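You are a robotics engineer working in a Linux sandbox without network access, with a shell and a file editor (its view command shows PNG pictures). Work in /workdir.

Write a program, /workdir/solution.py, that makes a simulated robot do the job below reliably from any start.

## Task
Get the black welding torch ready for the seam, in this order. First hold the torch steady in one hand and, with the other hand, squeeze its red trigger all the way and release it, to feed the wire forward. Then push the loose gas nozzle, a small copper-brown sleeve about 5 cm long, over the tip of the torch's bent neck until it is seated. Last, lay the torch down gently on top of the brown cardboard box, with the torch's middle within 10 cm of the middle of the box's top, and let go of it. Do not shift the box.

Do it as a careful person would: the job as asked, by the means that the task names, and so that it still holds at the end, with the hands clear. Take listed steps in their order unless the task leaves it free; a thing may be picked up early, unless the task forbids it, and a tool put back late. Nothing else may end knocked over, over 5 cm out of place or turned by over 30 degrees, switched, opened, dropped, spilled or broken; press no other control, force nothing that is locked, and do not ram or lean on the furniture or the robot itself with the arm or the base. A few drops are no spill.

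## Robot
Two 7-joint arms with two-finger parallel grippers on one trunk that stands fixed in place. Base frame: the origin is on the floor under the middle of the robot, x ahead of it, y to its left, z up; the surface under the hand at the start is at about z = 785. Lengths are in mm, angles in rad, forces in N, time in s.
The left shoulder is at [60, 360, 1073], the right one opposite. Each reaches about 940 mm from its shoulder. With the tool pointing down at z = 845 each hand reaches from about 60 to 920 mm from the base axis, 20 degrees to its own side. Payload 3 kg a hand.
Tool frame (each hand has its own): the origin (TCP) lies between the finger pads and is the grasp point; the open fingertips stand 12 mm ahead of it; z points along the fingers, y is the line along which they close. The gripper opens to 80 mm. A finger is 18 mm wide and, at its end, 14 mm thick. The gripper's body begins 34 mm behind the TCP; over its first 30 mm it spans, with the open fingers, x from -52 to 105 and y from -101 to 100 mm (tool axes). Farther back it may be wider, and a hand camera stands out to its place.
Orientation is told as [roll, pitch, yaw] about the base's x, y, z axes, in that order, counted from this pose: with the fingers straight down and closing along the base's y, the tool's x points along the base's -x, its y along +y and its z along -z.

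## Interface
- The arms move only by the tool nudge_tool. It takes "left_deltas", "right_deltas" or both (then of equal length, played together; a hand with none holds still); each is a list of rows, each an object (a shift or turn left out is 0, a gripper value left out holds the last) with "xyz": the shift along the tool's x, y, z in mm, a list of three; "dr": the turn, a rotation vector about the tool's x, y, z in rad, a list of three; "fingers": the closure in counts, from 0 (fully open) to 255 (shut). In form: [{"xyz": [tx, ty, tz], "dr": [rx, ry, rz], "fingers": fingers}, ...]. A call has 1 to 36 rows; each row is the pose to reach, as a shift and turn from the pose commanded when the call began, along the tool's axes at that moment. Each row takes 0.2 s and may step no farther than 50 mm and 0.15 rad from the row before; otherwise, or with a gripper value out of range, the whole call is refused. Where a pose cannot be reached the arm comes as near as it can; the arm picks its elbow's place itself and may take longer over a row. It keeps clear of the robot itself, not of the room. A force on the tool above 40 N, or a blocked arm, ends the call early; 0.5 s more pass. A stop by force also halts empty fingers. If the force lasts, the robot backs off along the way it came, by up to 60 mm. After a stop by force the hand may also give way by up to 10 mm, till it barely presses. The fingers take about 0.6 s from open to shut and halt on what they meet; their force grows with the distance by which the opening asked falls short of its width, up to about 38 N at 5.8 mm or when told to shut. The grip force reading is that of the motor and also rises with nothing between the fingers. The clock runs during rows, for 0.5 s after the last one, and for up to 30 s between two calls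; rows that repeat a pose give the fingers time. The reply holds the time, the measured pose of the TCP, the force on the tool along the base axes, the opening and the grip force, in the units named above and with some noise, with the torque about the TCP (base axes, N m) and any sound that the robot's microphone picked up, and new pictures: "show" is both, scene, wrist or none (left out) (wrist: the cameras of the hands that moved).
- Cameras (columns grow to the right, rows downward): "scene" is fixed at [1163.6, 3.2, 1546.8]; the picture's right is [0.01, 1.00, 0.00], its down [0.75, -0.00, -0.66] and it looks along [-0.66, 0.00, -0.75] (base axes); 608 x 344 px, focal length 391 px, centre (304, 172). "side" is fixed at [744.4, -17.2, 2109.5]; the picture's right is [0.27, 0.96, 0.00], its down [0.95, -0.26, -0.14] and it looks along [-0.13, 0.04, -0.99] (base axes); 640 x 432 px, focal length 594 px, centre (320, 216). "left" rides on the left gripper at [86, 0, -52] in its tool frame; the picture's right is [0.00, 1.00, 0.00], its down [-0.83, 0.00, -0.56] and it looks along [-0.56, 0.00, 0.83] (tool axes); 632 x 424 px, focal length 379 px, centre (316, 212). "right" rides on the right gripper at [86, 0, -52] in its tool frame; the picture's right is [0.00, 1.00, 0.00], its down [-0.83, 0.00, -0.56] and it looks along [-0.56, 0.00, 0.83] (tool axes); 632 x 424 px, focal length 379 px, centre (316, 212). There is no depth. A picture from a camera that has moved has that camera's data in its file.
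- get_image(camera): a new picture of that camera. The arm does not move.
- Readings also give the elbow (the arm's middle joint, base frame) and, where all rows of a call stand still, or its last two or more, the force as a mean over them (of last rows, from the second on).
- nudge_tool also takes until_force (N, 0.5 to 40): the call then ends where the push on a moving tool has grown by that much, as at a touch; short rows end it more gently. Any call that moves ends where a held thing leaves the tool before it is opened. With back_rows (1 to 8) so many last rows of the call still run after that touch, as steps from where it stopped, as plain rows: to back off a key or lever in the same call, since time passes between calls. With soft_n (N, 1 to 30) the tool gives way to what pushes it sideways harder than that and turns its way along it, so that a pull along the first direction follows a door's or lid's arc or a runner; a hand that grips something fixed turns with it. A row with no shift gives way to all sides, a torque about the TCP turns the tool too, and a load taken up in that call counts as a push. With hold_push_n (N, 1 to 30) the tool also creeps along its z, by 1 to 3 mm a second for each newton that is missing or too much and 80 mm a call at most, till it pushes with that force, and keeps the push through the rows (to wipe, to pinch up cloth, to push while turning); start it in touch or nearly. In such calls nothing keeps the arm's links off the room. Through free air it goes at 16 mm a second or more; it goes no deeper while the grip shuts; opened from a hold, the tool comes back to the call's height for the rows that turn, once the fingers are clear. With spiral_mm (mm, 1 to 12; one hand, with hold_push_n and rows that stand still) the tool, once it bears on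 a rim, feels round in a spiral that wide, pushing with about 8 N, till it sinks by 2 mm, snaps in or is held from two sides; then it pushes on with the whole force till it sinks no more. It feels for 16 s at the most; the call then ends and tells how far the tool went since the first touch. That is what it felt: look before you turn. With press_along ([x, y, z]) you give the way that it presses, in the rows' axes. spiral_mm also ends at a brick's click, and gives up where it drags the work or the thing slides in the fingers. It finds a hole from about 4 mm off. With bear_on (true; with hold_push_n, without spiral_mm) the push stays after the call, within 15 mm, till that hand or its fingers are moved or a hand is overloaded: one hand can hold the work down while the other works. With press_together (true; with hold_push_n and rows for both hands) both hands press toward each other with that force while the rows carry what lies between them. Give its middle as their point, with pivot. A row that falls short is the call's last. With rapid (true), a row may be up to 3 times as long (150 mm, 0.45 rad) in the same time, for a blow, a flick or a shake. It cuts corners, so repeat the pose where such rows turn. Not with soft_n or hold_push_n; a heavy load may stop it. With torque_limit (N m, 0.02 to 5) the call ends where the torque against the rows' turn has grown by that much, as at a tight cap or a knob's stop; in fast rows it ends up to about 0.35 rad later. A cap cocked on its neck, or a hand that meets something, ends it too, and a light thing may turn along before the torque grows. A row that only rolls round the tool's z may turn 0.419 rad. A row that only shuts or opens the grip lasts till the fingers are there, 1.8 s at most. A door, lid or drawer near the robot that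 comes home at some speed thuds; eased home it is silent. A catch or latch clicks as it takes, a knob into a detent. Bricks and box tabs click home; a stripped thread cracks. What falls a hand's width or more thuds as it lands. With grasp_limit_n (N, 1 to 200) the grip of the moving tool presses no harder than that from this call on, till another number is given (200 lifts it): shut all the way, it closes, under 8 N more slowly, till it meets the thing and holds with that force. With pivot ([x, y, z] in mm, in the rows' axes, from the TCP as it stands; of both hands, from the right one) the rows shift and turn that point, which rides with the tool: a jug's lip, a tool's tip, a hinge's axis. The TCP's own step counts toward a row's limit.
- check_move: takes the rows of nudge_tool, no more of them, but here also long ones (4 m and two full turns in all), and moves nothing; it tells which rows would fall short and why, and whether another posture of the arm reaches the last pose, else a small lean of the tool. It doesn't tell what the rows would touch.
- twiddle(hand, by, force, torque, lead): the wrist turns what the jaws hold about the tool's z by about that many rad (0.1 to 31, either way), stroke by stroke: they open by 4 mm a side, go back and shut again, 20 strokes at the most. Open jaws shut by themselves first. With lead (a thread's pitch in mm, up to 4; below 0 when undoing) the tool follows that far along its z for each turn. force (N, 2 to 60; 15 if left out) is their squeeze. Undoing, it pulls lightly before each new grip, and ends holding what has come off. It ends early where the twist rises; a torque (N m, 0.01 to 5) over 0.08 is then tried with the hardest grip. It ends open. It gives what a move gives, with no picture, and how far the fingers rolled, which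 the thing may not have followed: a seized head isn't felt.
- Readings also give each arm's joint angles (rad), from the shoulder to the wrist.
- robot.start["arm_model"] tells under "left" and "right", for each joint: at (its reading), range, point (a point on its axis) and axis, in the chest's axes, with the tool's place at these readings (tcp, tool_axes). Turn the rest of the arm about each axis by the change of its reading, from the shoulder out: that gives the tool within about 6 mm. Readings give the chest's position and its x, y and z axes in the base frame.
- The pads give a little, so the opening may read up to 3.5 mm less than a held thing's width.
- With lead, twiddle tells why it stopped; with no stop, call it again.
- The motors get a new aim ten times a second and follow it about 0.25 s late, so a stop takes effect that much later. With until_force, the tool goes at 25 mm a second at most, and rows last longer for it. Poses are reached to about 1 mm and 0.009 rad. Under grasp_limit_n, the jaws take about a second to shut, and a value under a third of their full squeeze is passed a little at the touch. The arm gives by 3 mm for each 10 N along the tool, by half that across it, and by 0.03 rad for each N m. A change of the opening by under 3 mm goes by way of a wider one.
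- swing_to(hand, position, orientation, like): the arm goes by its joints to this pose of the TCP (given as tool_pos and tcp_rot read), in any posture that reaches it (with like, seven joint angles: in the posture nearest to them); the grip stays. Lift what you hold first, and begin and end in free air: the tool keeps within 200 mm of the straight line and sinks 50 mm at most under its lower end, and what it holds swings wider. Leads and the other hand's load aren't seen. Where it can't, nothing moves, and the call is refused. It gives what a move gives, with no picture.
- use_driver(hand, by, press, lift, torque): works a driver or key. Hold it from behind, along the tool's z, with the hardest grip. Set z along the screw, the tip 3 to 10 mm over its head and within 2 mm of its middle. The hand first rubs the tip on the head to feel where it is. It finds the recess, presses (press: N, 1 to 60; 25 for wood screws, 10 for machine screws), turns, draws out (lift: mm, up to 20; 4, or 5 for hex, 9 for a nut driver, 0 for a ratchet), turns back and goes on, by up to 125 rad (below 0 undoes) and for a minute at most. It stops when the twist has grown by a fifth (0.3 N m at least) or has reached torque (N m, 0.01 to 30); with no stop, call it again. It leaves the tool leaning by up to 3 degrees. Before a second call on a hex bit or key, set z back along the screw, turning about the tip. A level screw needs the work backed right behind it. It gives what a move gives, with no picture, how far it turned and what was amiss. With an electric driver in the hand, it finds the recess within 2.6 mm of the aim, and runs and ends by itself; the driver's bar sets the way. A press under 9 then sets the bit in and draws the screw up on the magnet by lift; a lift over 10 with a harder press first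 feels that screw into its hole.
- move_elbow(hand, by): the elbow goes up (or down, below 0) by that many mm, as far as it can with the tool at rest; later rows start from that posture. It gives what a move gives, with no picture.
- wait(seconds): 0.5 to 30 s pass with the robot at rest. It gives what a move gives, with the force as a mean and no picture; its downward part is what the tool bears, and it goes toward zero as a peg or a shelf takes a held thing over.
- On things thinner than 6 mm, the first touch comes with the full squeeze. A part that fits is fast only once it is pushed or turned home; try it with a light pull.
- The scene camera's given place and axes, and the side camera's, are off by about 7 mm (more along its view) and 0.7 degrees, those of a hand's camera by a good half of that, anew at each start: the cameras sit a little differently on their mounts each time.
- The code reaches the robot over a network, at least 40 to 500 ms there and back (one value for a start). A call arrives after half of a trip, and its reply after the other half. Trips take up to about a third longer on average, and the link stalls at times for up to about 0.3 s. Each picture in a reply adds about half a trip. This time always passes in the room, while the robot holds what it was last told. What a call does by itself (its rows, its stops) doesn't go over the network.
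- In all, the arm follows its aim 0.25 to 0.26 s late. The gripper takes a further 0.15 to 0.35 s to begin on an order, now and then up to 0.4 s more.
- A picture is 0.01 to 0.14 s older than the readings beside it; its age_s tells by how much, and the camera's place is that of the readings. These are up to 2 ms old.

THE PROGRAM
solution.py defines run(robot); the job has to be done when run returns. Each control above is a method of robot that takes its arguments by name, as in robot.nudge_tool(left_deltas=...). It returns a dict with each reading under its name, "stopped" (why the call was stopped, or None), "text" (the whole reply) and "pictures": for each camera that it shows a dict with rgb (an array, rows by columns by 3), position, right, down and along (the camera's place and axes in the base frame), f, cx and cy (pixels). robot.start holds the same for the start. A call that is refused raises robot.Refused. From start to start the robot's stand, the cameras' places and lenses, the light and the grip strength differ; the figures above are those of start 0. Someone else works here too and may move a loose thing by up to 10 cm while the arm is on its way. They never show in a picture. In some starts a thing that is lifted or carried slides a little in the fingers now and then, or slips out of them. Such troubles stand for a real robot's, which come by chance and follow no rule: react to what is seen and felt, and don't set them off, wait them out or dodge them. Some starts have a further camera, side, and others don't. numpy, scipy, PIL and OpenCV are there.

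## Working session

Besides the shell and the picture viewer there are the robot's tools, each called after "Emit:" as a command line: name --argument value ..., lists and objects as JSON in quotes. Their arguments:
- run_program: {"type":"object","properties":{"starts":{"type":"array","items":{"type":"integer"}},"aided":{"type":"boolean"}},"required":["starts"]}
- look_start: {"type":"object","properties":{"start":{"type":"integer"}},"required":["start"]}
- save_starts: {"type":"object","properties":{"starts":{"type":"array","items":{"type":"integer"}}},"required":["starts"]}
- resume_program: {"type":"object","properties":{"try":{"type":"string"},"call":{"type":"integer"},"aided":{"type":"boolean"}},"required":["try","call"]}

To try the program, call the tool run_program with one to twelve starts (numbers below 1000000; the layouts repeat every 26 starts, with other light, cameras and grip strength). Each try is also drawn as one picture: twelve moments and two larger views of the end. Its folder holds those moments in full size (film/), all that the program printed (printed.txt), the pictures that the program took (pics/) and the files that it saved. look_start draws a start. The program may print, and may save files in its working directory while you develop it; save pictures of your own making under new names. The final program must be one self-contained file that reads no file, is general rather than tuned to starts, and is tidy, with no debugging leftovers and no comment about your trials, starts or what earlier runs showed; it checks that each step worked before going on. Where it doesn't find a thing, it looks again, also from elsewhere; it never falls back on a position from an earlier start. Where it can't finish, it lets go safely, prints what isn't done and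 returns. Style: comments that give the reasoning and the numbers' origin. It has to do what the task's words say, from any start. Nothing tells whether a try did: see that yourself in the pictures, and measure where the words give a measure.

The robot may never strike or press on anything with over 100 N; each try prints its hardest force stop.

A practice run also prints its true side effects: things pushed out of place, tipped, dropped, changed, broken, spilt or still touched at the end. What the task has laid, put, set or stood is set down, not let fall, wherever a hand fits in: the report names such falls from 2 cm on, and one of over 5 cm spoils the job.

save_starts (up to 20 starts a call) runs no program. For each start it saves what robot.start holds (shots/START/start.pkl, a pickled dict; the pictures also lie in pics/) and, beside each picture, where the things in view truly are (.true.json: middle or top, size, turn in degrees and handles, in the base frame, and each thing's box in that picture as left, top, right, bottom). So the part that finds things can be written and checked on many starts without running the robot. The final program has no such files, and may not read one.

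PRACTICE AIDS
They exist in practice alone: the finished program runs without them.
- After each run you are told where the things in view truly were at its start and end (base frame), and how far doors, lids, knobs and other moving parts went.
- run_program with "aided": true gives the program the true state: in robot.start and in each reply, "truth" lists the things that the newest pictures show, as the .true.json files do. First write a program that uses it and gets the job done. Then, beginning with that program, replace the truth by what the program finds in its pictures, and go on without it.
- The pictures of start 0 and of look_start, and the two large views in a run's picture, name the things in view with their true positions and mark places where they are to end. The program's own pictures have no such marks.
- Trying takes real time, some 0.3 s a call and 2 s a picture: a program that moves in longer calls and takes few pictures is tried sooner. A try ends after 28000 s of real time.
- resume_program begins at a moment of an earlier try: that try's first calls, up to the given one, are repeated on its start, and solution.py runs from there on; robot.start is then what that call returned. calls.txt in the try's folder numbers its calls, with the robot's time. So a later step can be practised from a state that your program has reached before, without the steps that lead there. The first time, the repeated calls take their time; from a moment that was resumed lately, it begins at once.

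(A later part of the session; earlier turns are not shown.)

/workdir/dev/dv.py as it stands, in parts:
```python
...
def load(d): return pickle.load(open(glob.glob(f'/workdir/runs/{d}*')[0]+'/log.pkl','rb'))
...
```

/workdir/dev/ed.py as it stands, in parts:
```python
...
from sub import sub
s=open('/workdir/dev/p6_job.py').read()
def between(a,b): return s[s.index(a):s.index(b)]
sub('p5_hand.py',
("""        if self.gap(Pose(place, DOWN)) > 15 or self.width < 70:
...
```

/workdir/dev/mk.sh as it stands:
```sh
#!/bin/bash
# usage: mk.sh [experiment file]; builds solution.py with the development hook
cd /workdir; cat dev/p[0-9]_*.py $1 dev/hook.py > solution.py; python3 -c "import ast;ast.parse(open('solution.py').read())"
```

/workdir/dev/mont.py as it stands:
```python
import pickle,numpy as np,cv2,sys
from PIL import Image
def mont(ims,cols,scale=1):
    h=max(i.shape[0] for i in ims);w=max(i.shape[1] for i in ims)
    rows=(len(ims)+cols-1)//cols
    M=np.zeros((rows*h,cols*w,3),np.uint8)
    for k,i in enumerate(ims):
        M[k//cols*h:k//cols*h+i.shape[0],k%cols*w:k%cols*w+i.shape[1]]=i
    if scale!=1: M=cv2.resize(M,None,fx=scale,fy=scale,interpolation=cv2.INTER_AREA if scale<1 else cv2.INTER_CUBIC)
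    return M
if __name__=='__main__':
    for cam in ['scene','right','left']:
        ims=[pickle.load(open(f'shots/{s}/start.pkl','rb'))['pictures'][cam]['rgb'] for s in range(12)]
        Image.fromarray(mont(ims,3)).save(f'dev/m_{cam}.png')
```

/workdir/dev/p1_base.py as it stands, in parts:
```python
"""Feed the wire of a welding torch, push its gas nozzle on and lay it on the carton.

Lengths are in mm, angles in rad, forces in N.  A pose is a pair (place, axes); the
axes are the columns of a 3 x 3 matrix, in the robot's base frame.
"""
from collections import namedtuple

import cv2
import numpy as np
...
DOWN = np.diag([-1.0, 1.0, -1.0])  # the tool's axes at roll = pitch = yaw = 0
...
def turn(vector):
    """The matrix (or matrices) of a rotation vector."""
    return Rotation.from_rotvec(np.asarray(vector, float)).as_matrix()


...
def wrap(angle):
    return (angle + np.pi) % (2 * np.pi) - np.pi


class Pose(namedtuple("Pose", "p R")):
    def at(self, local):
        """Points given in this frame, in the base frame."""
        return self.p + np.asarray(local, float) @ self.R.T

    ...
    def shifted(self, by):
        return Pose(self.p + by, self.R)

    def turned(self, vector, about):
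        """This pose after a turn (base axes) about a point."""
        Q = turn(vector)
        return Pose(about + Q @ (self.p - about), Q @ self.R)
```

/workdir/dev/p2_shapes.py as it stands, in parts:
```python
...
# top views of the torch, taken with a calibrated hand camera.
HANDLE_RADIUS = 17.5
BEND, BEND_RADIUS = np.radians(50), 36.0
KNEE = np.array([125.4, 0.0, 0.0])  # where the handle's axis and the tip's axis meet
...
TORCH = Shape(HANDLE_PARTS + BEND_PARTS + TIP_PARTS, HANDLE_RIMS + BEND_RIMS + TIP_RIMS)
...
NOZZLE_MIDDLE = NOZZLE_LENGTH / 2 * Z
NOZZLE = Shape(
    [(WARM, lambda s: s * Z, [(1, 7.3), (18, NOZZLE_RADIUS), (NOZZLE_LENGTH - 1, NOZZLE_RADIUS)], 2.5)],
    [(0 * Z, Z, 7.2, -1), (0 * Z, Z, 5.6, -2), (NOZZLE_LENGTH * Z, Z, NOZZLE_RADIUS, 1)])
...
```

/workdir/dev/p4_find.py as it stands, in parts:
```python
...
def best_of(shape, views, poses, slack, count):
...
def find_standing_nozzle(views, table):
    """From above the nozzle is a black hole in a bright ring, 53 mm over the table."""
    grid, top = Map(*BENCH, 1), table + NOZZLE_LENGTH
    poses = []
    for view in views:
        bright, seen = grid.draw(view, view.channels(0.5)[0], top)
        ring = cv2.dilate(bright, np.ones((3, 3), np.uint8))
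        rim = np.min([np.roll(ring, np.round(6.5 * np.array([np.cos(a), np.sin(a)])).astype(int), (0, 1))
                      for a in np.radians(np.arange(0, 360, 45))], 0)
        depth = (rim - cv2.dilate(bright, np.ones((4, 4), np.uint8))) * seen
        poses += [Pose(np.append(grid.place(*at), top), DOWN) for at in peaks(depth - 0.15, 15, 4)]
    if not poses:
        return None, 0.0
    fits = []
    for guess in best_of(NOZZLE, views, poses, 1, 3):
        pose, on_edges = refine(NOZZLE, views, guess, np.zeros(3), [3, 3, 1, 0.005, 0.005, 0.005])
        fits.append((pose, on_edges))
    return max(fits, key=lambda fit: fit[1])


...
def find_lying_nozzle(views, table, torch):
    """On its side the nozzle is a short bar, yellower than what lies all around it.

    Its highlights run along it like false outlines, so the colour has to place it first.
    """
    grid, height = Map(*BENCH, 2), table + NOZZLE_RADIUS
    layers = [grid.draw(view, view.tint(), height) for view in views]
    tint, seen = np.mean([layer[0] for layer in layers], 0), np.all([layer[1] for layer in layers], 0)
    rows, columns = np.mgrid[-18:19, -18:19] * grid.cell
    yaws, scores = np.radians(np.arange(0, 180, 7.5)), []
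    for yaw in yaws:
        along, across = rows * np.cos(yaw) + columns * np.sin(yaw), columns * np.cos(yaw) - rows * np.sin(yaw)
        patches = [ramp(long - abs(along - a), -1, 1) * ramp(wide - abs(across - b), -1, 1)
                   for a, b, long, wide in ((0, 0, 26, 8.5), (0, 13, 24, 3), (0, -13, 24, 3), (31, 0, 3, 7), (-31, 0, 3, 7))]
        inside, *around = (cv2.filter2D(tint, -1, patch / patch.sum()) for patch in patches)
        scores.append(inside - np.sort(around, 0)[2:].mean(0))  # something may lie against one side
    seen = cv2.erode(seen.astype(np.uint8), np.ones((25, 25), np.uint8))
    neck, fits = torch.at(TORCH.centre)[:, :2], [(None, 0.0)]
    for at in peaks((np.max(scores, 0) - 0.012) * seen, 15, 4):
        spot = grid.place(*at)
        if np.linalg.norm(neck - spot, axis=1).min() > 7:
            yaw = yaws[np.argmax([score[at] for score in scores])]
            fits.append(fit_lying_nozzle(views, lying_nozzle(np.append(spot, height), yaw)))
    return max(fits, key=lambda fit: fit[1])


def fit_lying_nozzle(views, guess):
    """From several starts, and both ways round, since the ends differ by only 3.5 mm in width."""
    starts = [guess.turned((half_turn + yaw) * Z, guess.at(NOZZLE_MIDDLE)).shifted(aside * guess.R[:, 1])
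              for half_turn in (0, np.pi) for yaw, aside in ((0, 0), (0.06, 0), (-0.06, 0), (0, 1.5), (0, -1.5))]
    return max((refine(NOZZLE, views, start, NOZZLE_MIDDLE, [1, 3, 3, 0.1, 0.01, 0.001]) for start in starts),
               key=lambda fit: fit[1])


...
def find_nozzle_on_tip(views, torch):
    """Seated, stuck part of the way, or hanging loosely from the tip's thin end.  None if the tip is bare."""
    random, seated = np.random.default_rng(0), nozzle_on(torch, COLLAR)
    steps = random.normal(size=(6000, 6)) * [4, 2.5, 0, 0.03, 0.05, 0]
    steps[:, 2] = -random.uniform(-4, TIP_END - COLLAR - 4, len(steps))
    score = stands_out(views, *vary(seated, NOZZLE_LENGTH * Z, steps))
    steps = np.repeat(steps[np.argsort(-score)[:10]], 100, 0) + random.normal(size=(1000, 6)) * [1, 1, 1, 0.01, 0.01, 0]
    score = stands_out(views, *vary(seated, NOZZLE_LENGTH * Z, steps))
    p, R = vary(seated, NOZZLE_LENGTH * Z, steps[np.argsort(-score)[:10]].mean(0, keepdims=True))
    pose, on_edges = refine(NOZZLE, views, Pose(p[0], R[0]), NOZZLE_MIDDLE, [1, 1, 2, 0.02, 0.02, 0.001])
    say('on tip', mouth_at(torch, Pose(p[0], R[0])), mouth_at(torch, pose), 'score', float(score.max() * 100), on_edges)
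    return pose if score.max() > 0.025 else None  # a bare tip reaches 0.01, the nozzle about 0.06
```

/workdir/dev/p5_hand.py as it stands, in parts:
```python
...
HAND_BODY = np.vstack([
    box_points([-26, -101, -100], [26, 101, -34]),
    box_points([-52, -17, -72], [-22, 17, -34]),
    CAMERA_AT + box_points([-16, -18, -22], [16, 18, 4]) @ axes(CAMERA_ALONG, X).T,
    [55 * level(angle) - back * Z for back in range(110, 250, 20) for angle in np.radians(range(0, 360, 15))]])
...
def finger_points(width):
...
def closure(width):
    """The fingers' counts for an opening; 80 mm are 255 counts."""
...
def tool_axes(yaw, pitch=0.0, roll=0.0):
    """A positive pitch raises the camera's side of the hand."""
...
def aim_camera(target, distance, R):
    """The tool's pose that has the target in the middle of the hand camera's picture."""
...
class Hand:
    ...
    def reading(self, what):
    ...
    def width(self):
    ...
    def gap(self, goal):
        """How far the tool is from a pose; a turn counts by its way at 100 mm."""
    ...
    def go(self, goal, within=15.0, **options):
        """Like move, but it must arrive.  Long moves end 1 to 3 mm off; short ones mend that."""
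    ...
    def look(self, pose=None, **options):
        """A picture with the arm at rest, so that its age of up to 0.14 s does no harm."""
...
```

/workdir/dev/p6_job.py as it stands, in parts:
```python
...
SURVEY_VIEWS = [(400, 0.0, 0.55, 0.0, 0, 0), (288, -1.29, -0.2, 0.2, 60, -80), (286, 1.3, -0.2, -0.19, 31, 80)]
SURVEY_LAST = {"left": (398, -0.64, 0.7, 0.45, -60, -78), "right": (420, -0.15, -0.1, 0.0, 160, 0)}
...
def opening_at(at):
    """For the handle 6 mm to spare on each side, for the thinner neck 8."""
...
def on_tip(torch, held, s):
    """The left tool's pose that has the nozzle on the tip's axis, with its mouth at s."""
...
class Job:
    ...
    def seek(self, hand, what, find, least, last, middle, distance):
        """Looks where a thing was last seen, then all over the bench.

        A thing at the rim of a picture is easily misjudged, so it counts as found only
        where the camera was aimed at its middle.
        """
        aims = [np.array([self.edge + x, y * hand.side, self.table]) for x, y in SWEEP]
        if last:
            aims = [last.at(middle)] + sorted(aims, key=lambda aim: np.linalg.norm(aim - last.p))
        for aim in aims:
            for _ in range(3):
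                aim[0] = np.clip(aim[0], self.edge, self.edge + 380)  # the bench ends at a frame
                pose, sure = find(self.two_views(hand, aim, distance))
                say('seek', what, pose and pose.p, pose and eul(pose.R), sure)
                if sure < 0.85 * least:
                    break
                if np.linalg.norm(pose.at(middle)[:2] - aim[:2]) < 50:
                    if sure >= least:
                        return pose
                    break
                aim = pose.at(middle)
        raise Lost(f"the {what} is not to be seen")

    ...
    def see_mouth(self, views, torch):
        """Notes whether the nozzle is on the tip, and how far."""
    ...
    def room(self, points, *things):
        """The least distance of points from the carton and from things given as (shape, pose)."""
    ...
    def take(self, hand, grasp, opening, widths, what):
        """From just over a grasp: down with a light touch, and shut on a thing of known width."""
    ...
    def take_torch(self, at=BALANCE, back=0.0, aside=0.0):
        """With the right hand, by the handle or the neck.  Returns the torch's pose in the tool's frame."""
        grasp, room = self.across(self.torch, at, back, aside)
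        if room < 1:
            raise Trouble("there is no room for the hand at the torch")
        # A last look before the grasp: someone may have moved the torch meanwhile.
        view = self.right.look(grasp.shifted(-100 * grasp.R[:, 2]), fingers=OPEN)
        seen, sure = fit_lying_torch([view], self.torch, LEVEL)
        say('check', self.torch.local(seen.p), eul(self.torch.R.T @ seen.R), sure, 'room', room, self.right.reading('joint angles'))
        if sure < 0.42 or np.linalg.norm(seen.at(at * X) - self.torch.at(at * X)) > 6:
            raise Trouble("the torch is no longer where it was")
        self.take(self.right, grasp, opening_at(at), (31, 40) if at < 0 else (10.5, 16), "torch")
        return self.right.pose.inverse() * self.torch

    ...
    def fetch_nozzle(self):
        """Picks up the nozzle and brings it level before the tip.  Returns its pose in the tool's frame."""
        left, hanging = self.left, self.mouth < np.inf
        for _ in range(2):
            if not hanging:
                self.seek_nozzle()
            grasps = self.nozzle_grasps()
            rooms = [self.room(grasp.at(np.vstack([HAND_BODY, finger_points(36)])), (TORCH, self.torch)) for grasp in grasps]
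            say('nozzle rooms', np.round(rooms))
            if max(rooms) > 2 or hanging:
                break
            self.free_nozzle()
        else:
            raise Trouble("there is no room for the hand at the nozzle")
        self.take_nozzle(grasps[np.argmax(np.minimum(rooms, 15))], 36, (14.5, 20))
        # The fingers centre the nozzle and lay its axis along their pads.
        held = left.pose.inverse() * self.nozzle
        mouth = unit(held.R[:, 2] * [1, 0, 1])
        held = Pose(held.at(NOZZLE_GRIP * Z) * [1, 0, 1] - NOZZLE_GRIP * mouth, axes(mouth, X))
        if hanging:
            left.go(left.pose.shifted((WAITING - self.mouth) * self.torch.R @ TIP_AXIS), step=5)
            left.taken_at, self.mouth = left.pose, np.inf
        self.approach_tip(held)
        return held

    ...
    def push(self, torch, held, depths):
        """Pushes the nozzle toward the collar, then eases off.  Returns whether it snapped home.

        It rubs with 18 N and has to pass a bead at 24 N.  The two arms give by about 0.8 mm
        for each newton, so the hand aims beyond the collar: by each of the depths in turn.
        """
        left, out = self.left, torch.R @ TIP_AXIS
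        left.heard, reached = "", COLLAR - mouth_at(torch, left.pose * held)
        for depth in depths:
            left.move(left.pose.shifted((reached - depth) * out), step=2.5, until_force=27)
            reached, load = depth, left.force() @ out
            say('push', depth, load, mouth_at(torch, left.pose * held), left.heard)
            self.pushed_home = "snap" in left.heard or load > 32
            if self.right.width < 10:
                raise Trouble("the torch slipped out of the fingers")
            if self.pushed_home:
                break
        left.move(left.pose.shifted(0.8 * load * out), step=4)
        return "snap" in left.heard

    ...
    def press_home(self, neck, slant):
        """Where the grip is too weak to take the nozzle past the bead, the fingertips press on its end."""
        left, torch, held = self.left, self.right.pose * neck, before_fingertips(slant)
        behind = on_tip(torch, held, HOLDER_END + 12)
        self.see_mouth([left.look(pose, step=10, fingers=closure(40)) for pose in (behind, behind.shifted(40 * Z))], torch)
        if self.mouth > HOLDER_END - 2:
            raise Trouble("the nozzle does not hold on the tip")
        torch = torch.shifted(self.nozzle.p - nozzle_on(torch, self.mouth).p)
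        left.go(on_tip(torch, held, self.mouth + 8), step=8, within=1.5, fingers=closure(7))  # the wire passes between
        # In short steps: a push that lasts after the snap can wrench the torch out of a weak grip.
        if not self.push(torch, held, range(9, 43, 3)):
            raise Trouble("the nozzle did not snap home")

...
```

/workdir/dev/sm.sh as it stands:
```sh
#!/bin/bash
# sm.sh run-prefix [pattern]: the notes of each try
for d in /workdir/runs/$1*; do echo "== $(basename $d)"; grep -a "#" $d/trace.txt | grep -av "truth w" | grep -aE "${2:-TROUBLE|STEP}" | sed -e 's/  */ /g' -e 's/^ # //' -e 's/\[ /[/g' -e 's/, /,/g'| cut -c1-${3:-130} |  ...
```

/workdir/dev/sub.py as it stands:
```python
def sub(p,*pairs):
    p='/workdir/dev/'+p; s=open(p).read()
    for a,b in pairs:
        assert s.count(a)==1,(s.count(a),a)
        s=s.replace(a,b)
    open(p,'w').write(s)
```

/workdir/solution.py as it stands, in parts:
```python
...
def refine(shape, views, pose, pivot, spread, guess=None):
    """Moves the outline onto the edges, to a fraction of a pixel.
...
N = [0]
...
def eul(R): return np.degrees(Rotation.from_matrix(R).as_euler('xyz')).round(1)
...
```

View /workdir/dev/v.png

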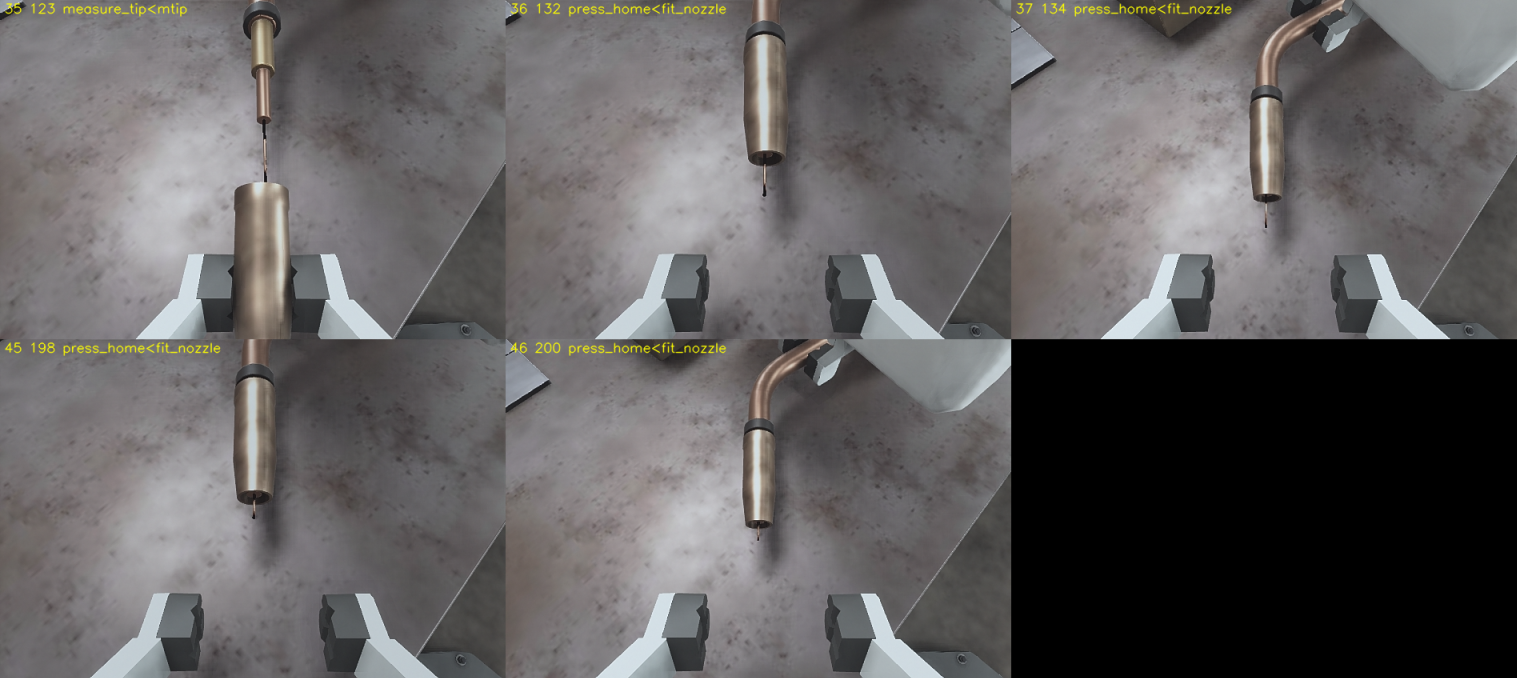

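```bash
cd /workdir && cat dev/dv.py | head -40; python3 - <<'E'
import pickle
L=pickle.load(open('/workdir/runs/028_start17/log.pkl','rb'))
for i in (35,36,37,45,46):
    l=L[i]['last']
    print(i,l['left_tool_pos'],l['right_tool_pos'],l['right_tcp_rot'],[(t['name'],t.get('middle'),t.get('size'),t.get('axis')) for t in l['truth'] if t['name'] in('gas nozzle','torch trigger','welding torch')])
E
grep -a "" runs/028_start17/trace.txt | grep -a -A14 "^19[5-9] " | cut -c1-150 | head -24
```

```text
import sys,pickle,glob,time
sys.path.insert(0,'/workdir/dev')
from mont import mont
from PIL import Image
for f in sorted(glob.glob('/workdir/dev/p[0-9]_*.py')): exec(compile(open(f).read(),f,'exec'))
np.set_printoptions(precision=3,suppress=True,linewidth=170)
def rpy2R(r): return Rotation.from_euler('xyz',r).as_matrix()@DOWN
def toolpose(l,h): return Pose(np.array(l['last'][h+'_tool_pos']),rpy2R(l['last'][h+'_tcp_rot']))
def fingers_(pose,w):
    out=[]
    for s in (1,-1):
        out.append(pose.at([[x,s*y,z] for x in(-14,14) for y in (w/2-4,w/2+19) for z in (17,-14)]+[[x,s*y,-34] for x in (-15,15) for y in (w/2,w/2+32)]))
    return out
def mkview(l,mount=np.zeros(6)):
    h=l['cam']
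    return View(l['pic'],mount,fingers_(toolpose(l,h),l['last'][h+'_gripper_width']) if h in('left','right') else ())
def overlay(view,items,scale=1,crop=None):
    im=view.picture['rgb'].copy(); im[view.clear==0]//=2
    im=cv2.resize(im,None,fx=scale,fy=scale,interpolation=cv2.INTER_CUBIC); allp=[]
    for shape,pose in items:
        _,px,n,sh=(a[0] for a in project_outline(shape,view,pose.p[None],pose.R[None]))
        for q in px[sh]: cv2.circle(im,tuple((((q+.5)*scale-.5)*16).round().astype(int).tolist()),10 if scale<2 else 14,(0,255,0),-1,cv2.LINE_AA,4)
        allp+=list(px[sh])
    if crop and allp:
        c=(np.min(allp,0)+np.max(allp,0))/2*scale
        im=cv2.getRectSubPix(im,crop,tuple(c.round()))
    return im
def save(ims,cols,scale=1): Image.fromarray(mont(ims,cols,scale)).save('/workdir/dev/v.png')

def lv(l):
    h=l['cam'];P=toolpose(l,h);w=l['last'][h+'_gripper_width']
    v=View(l['pic'],l['mount'],[P.at([[x,s*(w/2+y),z] for x in(-11,11) for y,z in((-2,14),(16,14),(-2,-34),(32,-34))]) for s in(1,-1)]);v.tool=P
    return v
def load(d): return pickle.load(open(glob.glob(f'/workdir/runs/{d}*')[0]+'/log.pkl','rb'))
def eul(R): return np.degrees(Rotation.from_matrix(R).as_euler('xyz')).round(1)
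35 [532.2, 147.3, 832.5] [635.8, -17.3, 831.1] [-0.147, -0.094, 1.45] [('welding torch', None, [247.0, 37.0, 299.0], None), ('torch trigger', None, None, [-0.05, -0.06, 1.0]), ('gas nozzle', None, [19.0, 19.0, 53.0], None)]
36 [543.3, 135.6, 830.7] [635.7, -17.2, 830.8] [-0.147, -0.094, 1.447] [('welding torch', None, [247.0, 37.0, 299.0], None), ('torch trigger', None, None, [-0.06, -0.05, 1.0]), ('gas nozzle', None, [19.0, 19.0, 53.0], None)]
37 [543.9, 133.1, 869.2] [635.7, -17.4, 830.7] [-0.147, -0.094, 1.447] [('welding torch', None, [247.0, 37.0, 299.0], None), ('torch trigger', None, None, [-0.07, -0.05, 1.0]), ('gas nozzle', None, [19.0, 19.0, 53.0], None)]
45 [535.8, 133.6, 830.9] [633.7, -17.1, 822.7] [-0.061, -0.075, 1.445] [('welding torch', None, [247.0, 37.0, 299.0], None), ('torch trigger', None, None, [-0.04, -0.05, 1.0]), ('gas nozzle', None, [19.0, 19.0, 53.0], None)]
46 [532.6, 135.6, 871.1] [633.7, -17.2, 822.6] [-0.061, -0.075, 1.445] [('welding torch', None, [247.0, 37.0, 299.0], None), ('torch trigger', None, None, [-0.04, -0.05, 1.0]), ('gas nozzle', None, [19.0, 19.0, 53.0], None)]
195 443.8 r grip<take              n2  [634.  -15.6 802.4] [-4  1 83] F [0.5, -0.2, -0.2] T [0.0, -0.04, -0.01] w 13.4 19.0    
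196 445.7 r fit_nozzle             n6  [633.7 -17.3 822.7] [-3 -4 83] F [0.1, 0.1, -2.8] T [-0.04, 0.0, 0.18] w 13.4 18.8    
197 448.4 l press_home<fit_nozzle  n10 [535.9 133.6 830.9] [  0  57 133] F [0.3, -0.7, 0.5] T [-0.01, 0.01, 0.04] w 39.8 0.0    
198 449.5 l press_home<fit_nozzle  n2  [535.8 133.6 830.9] [  0  57 133] F [0.2, -0.1, 0.1] T [-0.01, 0.0, -0.01] w 39.8 0.1 pic   
199 451.7 l press_home<fit_nozzle  n7  [532.6 135.5 871.2] [ -1  57 132] F [0.6, -0.4, 0.4] T [0.02, 0.0, 0.02] w 39.8 0.0    
200 452.8 l press_home<fit_nozzle  n2  [532.6 135.6 871.1] [ -1  57 132] F [-0.1, -0.2, 0.2] T [0.01, 0.01, 0.01] w 39.8 0.0 pic   
  # on tip 43.65 45.45 score 5.83 0.84
201 456.2 l press_home<fit_nozzle  n10 [557.5 113.  819.1] [  0  57 132] F [0.1, 0.0, 0.2] T [-0.01, 0.0, -0.02] w 7.1 0.0    
202 457.4 l press_home<fit_nozzle  n2  [558.5 114.4 819.2] [  1  57 134] F [-0.2, 0.5, 0.1] T [0.04, 0.03, 0.01] w 7.1 0.0    
203 458.4 l press_home<fit_nozzle  n2  [558.4 113.4 819.2] [  0  57 133] F [-0.2, 0.4, -0.6] T [-0.03, -0.03, 0.01] w 7.1 0.1    
204 460.9 l push<push              n9  [567.1 104.9 817.9] [  0  56 133] F [-7.1, 9.2, 0.3] T [0.0, -0.04, -0.02] w 7.1 0.0    
205 462.4 l force<push             n4  [567.2 104.9 817.9] [  0  56 133] F [-6.9, 9.7, -0.2] T [-0.03, -0.01, 0.01] w 7.1 0.1    
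  # push 9 11.72 40.35 
206 463.9 l push<push              n4  [569.1 103.8 817.4] [  0  56 133] F [-7.5, 10.6, -0.9] T [-0.02, -0.01, -0.09] w 7.1 0.1    
207 465.5 l force<push             n4  [569.1 103.8 817.4] [  0  56 133] F [-9.4, 10.6, 0.0] T [-0.01, 0.0, -0.03] w 7.1 0.1    
  # push 12 13.86 38.22 
208 467.0 l push<push              n4  [570.3 102.9 816.5] [  0  56 133] F [-10.2, 12.1, -0.4] T [-0.01, -0.02, 0.0] w 7.1 0.1    
209 468.5 l force<push             n4  [570.3 102.9 816.5] [  0  56 133] F [-10.7, 11.7, 0.5] T [-0.01, -0.01, 0.02] w 7.1 0.1    
  # push 15 15.62 36.7 
```

```bash
cd /workdir && cat > dev/t12.py <<'E'
exec(open('/workdir/dev/dv.py').read())
def say(*a): print(*a)
L=load('028_start17')
for i in (35,36,37,45,46):
    print(i,[{k:v for k,v in t.items() if k not in('name','size','box')} for t in L[i]['last']['truth'] if t['name']=='gas nozzle'])
E
python3 dev/t12.py
```

```text
35 [{'centre': [537.0, 142.0, 833.0], 'yaw': 42.0, 'tilt': 90, 'foot_top_z': [824.0, 843.0]}]
36 [{'centre': [594.0, 80.0, 829.0], 'yaw': 43.0, 'tilt': 90, 'foot_top_z': [820.0, 839.0]}]
37 [{'centre': [594.0, 80.0, 829.0], 'yaw': 43.0, 'tilt': 91, 'foot_top_z': [819.0, 839.0]}]
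45 [{'centre': [590.0, 79.0, 823.0], 'yaw': 43.0, 'tilt': 89, 'foot_top_z': [813.0, 833.0]}]
46 [{'centre': [590.0, 79.0, 823.0], 'yaw': 43.0, 'tilt': 89, 'foot_top_z': [813.0, 833.0]}]
```

```bash
cd /workdir && python3 - <<'E'
import sys; sys.path.insert(0,'dev')
from sub import sub
sub('p6_job.py',
("""            if self.pushed_home:
                break
""","""            if self.pushed_home or load < 4:  # with no load the fingers have missed it
                break
"""),
("""        self.see_mouth([left.look(pose, step=10, fingers=closure(40)) for pose in (behind, behind.shifted(40 * Z))], torch)
""","""        aside = behind.shifted(20 * Z - 35 * np.sign(behind.R[0, 1]) * behind.R[:, 1])  # tells the nozzle's height
        self.see_mouth([left.look(pose, step=10, fingers=closure(40)) for pose in (behind, aside)], torch)
        left.go(behind, step=10)
"""),
("""        left.go(on_tip(torch, held, self.mouth + 8), step=8""","""        say('press at', self.nozzle.at(NOZZLE_MIDDLE), [t['centre'] for t in left.readings.get('truth', []) if t['name'] == 'gas nozzle'])
        left.go(on_tip(torch, held, self.mouth + 8), step=8"""))
E
python3 dev/mkf.py 17:grip19 18:stuck 19:carry1,grip20 20:stuck,grip19 21:carry2,grip24 22:grip18 && dev/mk.sh dev/faults.py
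```

```text
(no output)
```

Emit:
run_program --starts '[17,18,19,20,21,22]' --aided true

```text
start 17: the program ran to its end; ended at 460 s after 202 calls; force stops 0; side effects: none; picture: runs/029_start17/film.png
truly, at the start (base frame, mm): welding torch middle [581.0, -124.0, 804.0], turned -90.0 degrees; torch trigger middle [602.0, -134.0, 803.0], turned to -0.0 degrees (shut 0.0, open 8.0); wire carton middle [840.0, -60.0, 820.0], turned -90.0 degrees; gas nozzle middle [650.0, 170.0, 811.0], turned -90.0 degrees; angle bracket middle [837.0, -250.0, 804.0], turned -90.0 degrees; fillet base plate middle [820.0, -250.0, 787.0], turned -90.0 degrees; butt joint plate middle [814.0, 190.0, 787.0], turned -90.0 degrees; butt joint plate middle [866.0, 190.0, 787.0], turned -90.0 degrees
truly, at the end (base frame, mm): welding torch middle [785.0, -39.0, 865.0], turned -133.0 degrees; torch trigger middle [793.0, -60.0, 867.0], turned to -0.0 degrees (shut 0.0, open 8.0); wire carton middle [840.0, -60.0, 820.0], turned -90.0 degrees; torch cable middle [555.0, -640.0, 777.0]; gas nozzle middle [778.0, 128.0, 860.0], turned 45.0 degrees; fillet base plate middle [820.0, -250.0, 787.0], turned -90.0 degrees; angle bracket middle [837.0, -250.0, 804.0], turned -90.0 degrees; box section offcut middle [880.0, 392.0, 812.0], turned 0.0 degrees; butt joint plate middle [814.0, 190.0, 787.0], turned -90.0 degrees
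truly, parts that move: torch trigger turns from 0 (shut) to 8 (open) degrees: -0 at the start, -0 to 8 on the way, -0 at the end; near clamp handle turns from 0 (shut) to 60 (open) degrees: -0 at the start, -0 to -0 on the way, -0 at the end
The wire is fed, the nozzle is seated and the torch lies on the box.

start 18: the program ran to its end; ended at 506 s after 226 calls; force stops 0; side effects: none; picture: runs/029_start18/film.png
truly, at the start (base frame, mm): welding torch middle [532.0, -174.0, 804.0], turned -90.0 degrees; torch trigger middle [552.0, -184.0, 803.0], turned to -0.0 degrees (shut 0.0, open 8.0); wire carton middle [790.0, -110.0, 820.0], turned -90.0 degrees; gas nozzle middle [600.0, 120.0, 811.0], turned -90.0 degrees; butt joint plate middle [764.0, 140.0, 787.0], turned -90.0 degrees; butt joint plate middle [816.0, 140.0, 787.0], turned -90.0 degrees; box section offcut middle [830.0, 342.0, 812.0], turned 0.0 degrees; square tube middle [964.0, 312.0, 865.0], turned 0.0 degrees; square tube middle [967.0, 333.0, 865.0], turned 0.0 degrees; fillet base plate middle [770.0, -300.0, 787.0], turned -90.0 degrees; angle bracket middle [787.0, -300.0, 804.0], turned -90.0 degrees; square tube middle [970.0, 354.0, 865.0], turned 0.0 degrees
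truly, at the end (base frame, mm): welding torch middle [736.0, -86.0, 865.0], turned -135.0 degrees; torch trigger middle [743.0, -107.0, 867.0], turned to -0.0 degrees (shut 0.0, open 8.0); wire carton middle [790.0, -110.0, 820.0], turned -90.0 degrees; angle bracket middle [787.0, -300.0, 804.0], turned -90.0 degrees; fillet base plate middle [770.0, -300.0, 787.0], turned -90.0 degrees; box section offcut middle [830.0, 342.0, 812.0], turned 0.0 degrees; torch cable middle [503.0, -689.0, 776.0]; gas nozzle middle [734.0, 82.0, 859.0], turned 50.0 degrees; butt joint plate middle [764.0, 140.0, 787.0], turned -90.0 degrees
truly, parts that move: torch trigger turns from 0 (shut) to 8 (open) degrees: -0 at the start, -0 to 8 on the way, -0 at the end; near clamp handle turns from 0 (shut) to 60 (open) degrees: -0 at the start, -0 to -0 on the way, -0 at the end
Trying again: induced slip
The wire is fed, the nozzle is seated and the torch lies on the box.

start 19: the program ran to its end; ended at 522 s after 230 calls; force stops 0; side effects: none; picture: runs/029_start19/film.png
truly, at the start (base frame, mm): welding torch middle [531.0, -124.0, 804.0], turned -90.0 degrees; torch trigger middle [552.0, -134.0, 803.0], turned to -0.0 degrees (shut 0.0, open 8.0); wire carton middle [790.0, -60.0, 820.0], turned -90.0 degrees; gas nozzle middle [600.0, 170.0, 811.0], turned -90.0 degrees; angle bracket middle [787.0, -250.0, 804.0], turned -90.0 degrees; fillet base plate middle [770.0, -250.0, 787.0], turned -90.0 degrees; butt joint plate middle [764.0, 190.0, 787.0], turned -90.0 degrees; butt joint plate middle [816.0, 190.0, 787.0], turned -90.0 degrees; box section offcut middle [830.0, 392.0, 812.0], turned 0.0 degrees; near frame rail middle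 [945.0, -208.0, 869.0], turned -90.0 degrees; square tube middle [964.0, 361.0, 865.0], turned 0.0 degrees; square tube middle [967.0, 383.0, 865.0], turned 0.0 degrees; square tube middle [970.0, 404.0, 865.0], turned 0.0 degrees
truly, at the end (base frame, mm): welding torch middle [734.0, -39.0, 865.0], turned -133.0 degrees; torch trigger middle [741.0, -60.0, 867.0], turned to -0.0 degrees (shut 0.0, open 8.0); wire carton middle [790.0, -60.0, 820.0], turned -90.0 degrees; torch cable middle [505.0, -640.0, 777.0]; box section offcut middle [830.0, 392.0, 812.0], turned 0.0 degrees; angle bracket middle [787.0, -250.0, 804.0], turned -90.0 degrees; gas nozzle middle [726.0, 129.0, 860.0], turned 49.0 degrees; fillet base plate middle [770.0, -250.0, 787.0], turned -90.0 degrees; butt joint plate middle [764.0, 190.0, 787.0], turned -90.0 degrees; butt joint plate middle [816.0, 190.0, 787.0], turned -90.0 degrees
truly, parts that move: torch trigger turns from 0 (shut) to 8 (open) degrees: -0 at the start, -0 to 8 on the way, -0 at the end
Trying again: induced slip
The wire is fed, the nozzle is seated and the torch lies on the box.

start 20: the program ran to its end; ended at 517 s after 235 calls; force stops 0; side effects: none; picture: runs/029_start20/film.png
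truly, at the start (base frame, mm): welding torch middle [532.0, -74.0, 804.0], turned -90.0 degrees; torch trigger middle [552.0, -84.0, 803.0], turned to -0.0 degrees (shut 0.0, open 8.0); wire carton middle [790.0, -10.0, 820.0], turned -90.0 degrees; gas nozzle middle [600.0, 220.0, 811.0], turned -90.0 degrees; butt joint plate middle [764.0, 240.0, 787.0], turned -90.0 degrees; butt joint plate middle [816.0, 240.0, 787.0], turned -90.0 degrees; box section offcut middle [830.0, 442.0, 812.0], turned 0.0 degrees; angle bracket middle [787.0, -200.0, 804.0], turned -90.0 degrees; fillet base plate middle [770.0, -200.0, 787.0], turned -90.0 degrees; square tube middle [964.0, 412.0, 865.0], turned 0.0 degrees; square tube middle [967.0, 433.0, 865.0], turned 0.0 degrees; square tube middle [970.0, 454.0, 865.0], turned 0.0 degrees
truly, at the end (base frame, mm): welding torch middle [737.0, 12.0, 865.0], turned -134.0 degrees; torch trigger middle [744.0, -9.0, 867.0], turned to -0.0 degrees (shut 0.0, open 8.0); wire carton middle [790.0, -10.0, 820.0], turned -90.0 degrees; torch cable middle [504.0, -590.0, 777.0]; gas nozzle middle [732.0, 180.0, 859.0], turned 51.0 degrees; box section offcut middle [830.0, 442.0, 812.0], turned 0.0 degrees; butt joint plate middle [764.0, 240.0, 787.0], turned -90.0 degrees; angle bracket middle [787.0, -200.0, 804.0], turned -90.0 degrees; fillet base plate middle [770.0, -200.0, 787.0], turned -90.0 degrees; butt joint plate middle [816.0, 240.0, 787.0], turned -90.0 degrees
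truly, parts that move: torch trigger turns from 0 (shut) to 8 (open) degrees: -0 at the start, -0 to 8 on the way, -0 at the end
Trying again: induced slip
The wire is fed, the nozzle is seated and the torch lies on the box.

start 21: the program ran to its end; ended at 474 s after 212 calls; force stops 0; side effects: none; picture: runs/029_start21/film.png
truly, at the start (base frame, mm): welding torch middle [581.0, -124.0, 804.0], turned -90.0 degrees; torch trigger middle [602.0, -134.0, 803.0], turned to -0.0 degrees (shut 0.0, open 8.0); wire carton middle [840.0, -60.0, 820.0], turned -90.0 degrees; gas nozzle middle [650.0, 170.0, 811.0], turned -90.0 degrees; butt joint plate middle [814.0, 190.0, 787.0], turned -90.0 degrees; butt joint plate middle [866.0, 190.0, 787.0], turned -90.0 degrees; angle bracket middle [837.0, -250.0, 804.0], turned -90.0 degrees; fillet base plate middle [820.0, -250.0, 787.0], turned -90.0 degrees; box section offcut middle [880.0, 392.0, 812.0], turned 0.0 degrees; square tube middle [1014.0, 361.0, 865.0], turned 0.0 degrees
truly, at the end (base frame, mm): welding torch middle [786.0, -36.0, 865.0], turned -135.0 degrees; torch trigger middle [793.0, -57.0, 867.0], turned to -0.0 degrees (shut 0.0, open 8.0); wire carton middle [840.0, -60.0, 820.0], turned -90.0 degrees; torch cable middle [553.0, -639.0, 776.0]; gas nozzle middle [784.0, 131.0, 859.0], turned 45.0 degrees; fillet base plate middle [820.0, -250.0, 787.0], turned -90.0 degrees; angle bracket middle [837.0, -250.0, 804.0], turned -90.0 degrees; box section offcut middle [880.0, 392.0, 812.0], turned 0.0 degrees; butt joint plate middle [814.0, 190.0, 787.0], turned -90.0 degrees
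truly, parts that move: torch trigger turns from 0 (shut) to 8 (open) degrees: -0 at the start, -0 to 8 on the way, -0 at the end; near clamp arm turns from 0 (shut) to 85 (open) degrees: 1.3 at the start, 1.3 to 1.3 on the way, 1.3 at the end; near clamp handle turns from 0 (shut) to 60 (open) degrees: -0 at the start, -0 to -0 on the way, -0 at the end
Trying again: induced slip
The wire is fed, the nozzle is seated and the torch lies on the box.

start 22: the program ran to its end; ended at 523 s after 195 calls; force stops 0; side effects: none; picture: runs/029_start22/film.png
truly, at the start (base frame, mm): welding torch middle [531.0, -174.0, 804.0], turned -90.0 degrees; torch trigger middle [551.0, -184.0, 803.0], turned to -0.0 degrees (shut 0.0, open 8.0); wire carton middle [790.0, -110.0, 820.0], turned -90.0 degrees; gas nozzle middle [600.0, 120.0, 811.0], turned -90.0 degrees; angle bracket middle [787.0, -300.0, 804.0], turned -90.0 degrees; fillet base plate middle [770.0, -300.0, 787.0], turned -90.0 degrees; butt joint plate middle [764.0, 140.0, 787.0], turned -90.0 degrees; butt joint plate middle [816.0, 140.0, 787.0], turned -90.0 degrees; box section offcut middle [830.0, 342.0, 812.0], turned 0.0 degrees
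truly, at the end (base frame, mm): welding torch middle [732.0, -90.0, 865.0], turned -134.0 degrees; torch trigger middle [739.0, -110.0, 867.0], turned to -0.0 degrees (shut 0.0, open 8.0); wire carton middle [790.0, -110.0, 820.0], turned -90.0 degrees; angle bracket middle [787.0, -300.0, 804.0], turned -90.0 degrees; fillet base plate middle [770.0, -300.0, 787.0], turned -90.0 degrees; box section offcut middle [830.0, 342.0, 812.0], turned 0.0 degrees; torch cable middle [502.0, -690.0, 776.0]; gas nozzle middle [727.0, 78.0, 859.0], turned 54.0 degrees; butt joint plate middle [764.0, 140.0, 787.0], turned -90.0 degrees
truly, parts that move: torch trigger turns from 0 (shut) to 8 (open) degrees: -0 at the start, -0 to 8 on the way, -0 at the end; near clamp arm turns from 0 (shut) to 85 (open) degrees: 1.3 at the start, 1.3 to 1.3 on the way, 1.3 at the end; near clamp handle turns from 0 (shut) to 60 (open) degrees: -0 at the start, -0 to -0 on the way, -0 at the end
The wire is fed, the nozzle is seated and the torch lies on the box.
```

```bash
cd /workdir && dev/sm.sh 029 "push|press at|on tip|TROUBLE|FAULT" 70
```

```text
== 029_start17
push 24 17.64 27.36 ;on tip 44.43 44.28 score 5.84 0.78;press at [597.47 78.74 829.64] [[595.0,81.0,830.0]];push 9 11.61 39.92 ;push 12 14.33 38.0 ;push 15 16.76 36.32 ;push 18 17.88 34.24 ;push 21 19.91 31.79 snap;on tip 45.31 45.57 score 6.69 0.89;
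== 029_start18
FAULT stuck;push -2 15.15 50.75 ;TROUBLE induced slip;on tip 61.59 62.03 score 7.91 0.75;on tip 60.62 61.22 score 5.91 0.58;press at [549.64 36.09 827.38] [[550.0,37.0,825.0]];push 9 23.46 45.53 ;push 12 18.02 40.23 ;push 15 18.08 36.95 ;push 18 17.71 34.36 snap;on tip 45.26 45.93 score 7.16 0.9;
== 029_start19
FAULT carry1;TROUBLE induced slip;push 24 13.77 24.56 ;on tip 58.21 58.19 score 6.12 0.62;press at [547.97 87.83 834.99] [[549.0,88.0,833.0]];push 9 17.84 42.43 ;push 12 17.61 39.31 ;push 15 18.44 36.61 ;push 18 18.08 33.23 ;push 21 19.16 31.05 snap;on tip 45.91 45.88 score 5.89 0.89;
== 029_start20
FAULT stuck;push -2 13.67 50.5 ;TROUBLE induced slip;on tip 60.49 60.88 score 6.02 0.83;on tip 59.5 61.16 score 5.05 0.84;press at [552.45 140.93 828.24] [[553.0,141.0,827.0]];push 9 22.3 43.51 ;push 12 23.95 41.34 ;push 15 17.95 36.15 ;push 18 17.92 32.32 snap;on tip 45.07 45.62 score 5.71 0.76;
== 029_start21
FAULT carry2;TROUBLE induced slip;push 24 18.39 26.85 snap;on tip 45.72 45.88 score 6.29 0.88;
== 029_start22
push 24 23.26 28.15 ;on tip 53.55 53.92 score 5.69 0.57;press at [559.71 34.77 824.96] [[555.0,40.0,824.0]];push 9 18.02 42.82 ;push 12 17.88 39.57 ;push 15 17.95 37.04 snap;on tip 45.2 46.06 score 6.26 0.84;
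```

```bash
cd /workdir && cat > dev/final.py <<'E'
import glob,re,ast
text=''.join(open(f).read() for f in sorted(glob.glob('/workdir/dev/p[0-9]_*.py')))
text=''.join(l for l in text.splitlines(True) if not re.match(r'\s*say\(',l))
text=re.sub(r'\n{4,}','\n\n\n',text)
text=re.sub(r'\n+(# -{10,})',r'\n\n\n\1',text).rstrip()+'\n'
ast.parse(text); assert 'say(' not in text and 'eul(' not in text and 'truth' not in text
open('/workdir/solution.py','w').write(text)
# names that are set but never read
tree=ast.parse(text)
for f in ast.walk(tree):
    if isinstance(f,ast.FunctionDef):
        st={n.id for n in ast.walk(f) if isinstance(n,ast.Name) and isinstance(n.ctx,ast.Store)}|{a.arg for a in f.args.args}
        ld={n.id for n in ast.walk(f) if isinstance(n,ast.Name) and isinstance(n.ctx,ast.Load)}
        if st-ld-{'_','self'}: print(f.name,st-ld-{'_','self'})
names=[n.name for n in ast.walk(tree) if isinstance(n,(ast.FunctionDef,ast.ClassDef))]+[t.id for n in tree.body if isinstance(n,ast.Assign) for x in n.targets for t in ast.walk(x) if isinstance(t,ast.Name)]
print('unused:',[n for n in names if len(re.findall(r'\b'+n+r'\b',text))<2])
print(len(text.splitlines()),'lines; longest',max(map(len,text.splitlines())), sum(len(l)>120 for l in text.splitlines()))
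E
python3 dev/final.py; grep -nE "trial|start[s ]|tried|run[s ]" solution.py | grep "#\|\"\"\"" ; awk 'length>120{print NR": "$0}' solution.py
```

```text
find_nozzle_on_tip {'on_edges'}
unused: ['__mul__', 'HANDLE_RADIUS']
1491 lines; longest 130 6
149:# The torch's frame: x runs along the handle toward the neck, from the front screw; y is
192:# The nozzle's frame: z runs from its narrow end to its mouth, the wide end, which goes
293:    """A grid of square cells on a level plane; rows run along x, columns along y."""
521:    """The torch lying on a level: every red spot is tried as its trigger, in all headings."""
610:    """From several starts, and both ways round, since the ends differ by only 3.5 mm in width."""
1196:        # Held so far back, the nose sinks by some 10 degrees, and the wire would run into the table.
596:                    for a, b, long, wide in ((0, 0, 26, 8.5), (0, 13, 24, 3), (0, -13, 24, 3), (31, 0, 3, 7), (-31, 0, 3, 7))]
813:         if np.abs(np.subtract(self.reading("joint angles"), self.posture)).max() > 0.6 or self.gap(Pose(place, DOWN)) > 15:
960:             views = [hand.look(aim_camera(middle + [dx, dy * side, 0], distance, tool_axes(yaw * side, pitch, roll * side)))
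1281:                 options.append((min(room, 8) - abs(pitch) - 4 * abs(roll) - 3 * slant - abs(wrap(yaw)) / 4, room, grasp, opening))
1287:         spot = max(spots, key=lambda spot: min(self.room(spot[None], *things), 130) - np.linalg.norm(spot - middle) / 10)
1301:             rooms = [self.room(grasp.at(np.vstack([HAND_BODY, finger_points(36)])), (TORCH, self.torch)) for grasp in grasps]
```

```bash
cd /workdir && python3 - <<'E'
import sys; sys.path.insert(0,'dev')
from sub import sub
sub('p1_base.py',
('''"""Feed the wire of a welding torch, push its gas nozzle on and lay it on the carton.

''','''"""Feed the wire of a welding torch, push its gas nozzle on and lay it on the carton.

The hand cameras are first calibrated on the table's stains; things are then found by
fitting their outlines to pictures from two sides.  The right hand holds the torch, the
left one works the trigger and the nozzle.  Before each step the program looks how things
stand, so after a slip, or when a thing has been moved, it goes on from what it sees.

'''))
sub('p2_shapes.py',("HANDLE_RADIUS = 17.5\n",""))
sub('p4_find.py',
("From several starts, and both","From several guesses, and both"),
("""    starts = [guess.turned((half_turn + yaw) * Z, guess.at(NOZZLE_MIDDLE)).shifted(aside * guess.R[:, 1])
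              for half_turn""","""    poses = [guess.turned((half_turn + yaw) * Z, guess.at(NOZZLE_MIDDLE)).shifted(aside * guess.R[:, 1])
             for half_turn"""),
("refine(NOZZLE, views, start, NOZZLE_MIDDLE, [1, 3, 3, 0.1, 0.01, 0.001]) for start in starts)","refine(NOZZLE, views, pose, NOZZLE_MIDDLE, [1, 3, 3, 0.1, 0.01, 0.001]) for pose in poses)"),
("    pose, on_edges = refine(NOZZLE, views, Pose(p[0], R[0]), NOZZLE_MIDDLE,","    pose, _ = refine(NOZZLE, views, Pose(p[0], R[0]), NOZZLE_MIDDLE,"),
("float(score.max() * 100), on_edges)","float(score.max() * 100), _)"),
("""    yaws, scores = np.radians(np.arange(0, 180, 7.5)), []
""","""    yaws, scores = np.radians(np.arange(0, 180, 7.5)), []
    # The bar itself and a strip on each of its four sides: middle, half length, half width.
    strips = [(0, 0, 26, 8.5), (0, 13, 24, 3), (0, -13, 24, 3), (31, 0, 3, 7), (-31, 0, 3, 7)]
"""),
("for a, b, long, wide in ((0, 0, 26, 8.5), (0, 13, 24, 3), (0, -13, 24, 3), (31, 0, 3, 7), (-31, 0, 3, 7))]","for a, b, long, wide in strips]"),
("""    fits = []
    for guess in best_of(NOZZLE, views, poses, 1, 3):
        pose, on_edges = refine(NOZZLE, views, guess, np.zeros(3), [3, 3, 1, 0.005, 0.005, 0.005])
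        fits.append((pose, on_edges))
""","""    fits = [refine(NOZZLE, views, guess, np.zeros(3), [3, 3, 1, 0.005, 0.005, 0.005])
            for guess in best_of(NOZZLE, views, poses, 1, 3)]
"""))
sub('p5_hand.py',
("""        if np.abs(np.subtract(self.reading("joint angles"), self.posture)).max() > 0.6 or self.gap(Pose(place, DOWN)) > 15:
""","""        drift = np.abs(np.subtract(self.reading("joint angles"), self.posture)).max()
        if drift > 0.6 or self.gap(Pose(place, DOWN)) > 15:
"""))
sub('p6_job.py',
("""            views = [hand.look(aim_camera(middle + [dx, dy * side, 0], distance, tool_axes(yaw * side, pitch, roll * side)))
                     for distance, yaw, pitch, roll, dx, dy in SURVEY_VIEWS + [SURVEY_LAST[hand.name]]]
""","""            views = [hand.look(aim_camera(middle + [dx, dy * side, 0], far, tool_axes(yaw * side, pitch, roll * side)))
                     for far, yaw, pitch, roll, dx, dy in SURVEY_VIEWS + [SURVEY_LAST[hand.name]]]
"""),
("""                options.append((min(room, 8) - abs(pitch) - 4 * abs(roll) - 3 * slant - abs(wrap(yaw)) / 4, room, grasp, opening))
""","""                awkward = abs(pitch) + 4 * abs(roll) + 3 * slant + abs(wrap(yaw)) / 4  # weighed against mm of room
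                options.append((min(room, 8) - awkward, room, grasp, opening))
"""),
("""        spot = max(spots, key=lambda spot: min(self.room(spot[None], *things), 130) - np.linalg.norm(spot - middle) / 10)
""","""        spot = max(spots, key=lambda at: min(self.room(at[None], *things), 130) - np.linalg.norm(at - middle) / 10)
"""),
("""            rooms = [self.room(grasp.at(np.vstack([HAND_BODY, finger_points(36)])), (TORCH, self.torch)) for grasp in grasps]
""","""            rooms = [self.room(grasp.at(outline), (TORCH, self.torch)) for grasp in grasps]
"""),
("""        left, hanging = self.left, self.mouth < np.inf
""","""        left, hanging = self.left, self.mouth < np.inf
        outline = np.vstack([HAND_BODY, finger_points(36)])  # 9 mm to spare on each side of the nozzle
"""),
("""        A thing at the rim of a picture is easily misjudged, so it counts as found only
        where the camera was aimed at its middle.
""","""        A fit must score at least `least`, which lies between what the thing gets and what
        its best look-alike on the bench does.  A thing at the rim of a picture is easily
        misjudged, so it counts as found only where the camera was aimed at its middle.
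"""),
("""        self.take(self.right, grasp, opening_at(at), (31, 40) if at < 0 else (10.5, 16), "torch")
""","""        widths = (31, 40) if at < 0 else (10.5, 16)  # the handle is 35 mm thick, the neck 13
        self.take(self.right, grasp, opening_at(at), widths, "torch")
"""),
("""        It rubs with 18 N and has to pass a bead at 24 N.  The two arms give by about 0.8 mm
        for each newton, so the hand aims beyond the collar: by each of the depths in turn.
""","""        It rubs with 18 N and has to pass a bead at 24 N, so over 32 N it is at its stop.  The
        two arms and grips give by 0.8 mm or more for each newton, so the hand aims beyond
        the collar: by each of the depths in turn.
"""))
E
python3 dev/final.py; python3 -c "
import importlib.util,sys
s=importlib.util.spec_from_file_location('s','/workdir/solution.py');m=importlib.util.module_from_spec(s);s.loader.exec_module(m);print('ok')"; cp solution.py dev/final_v1.py
```

```text
unused: ['__mul__']
1501 lines; longest 120 0
ok
```

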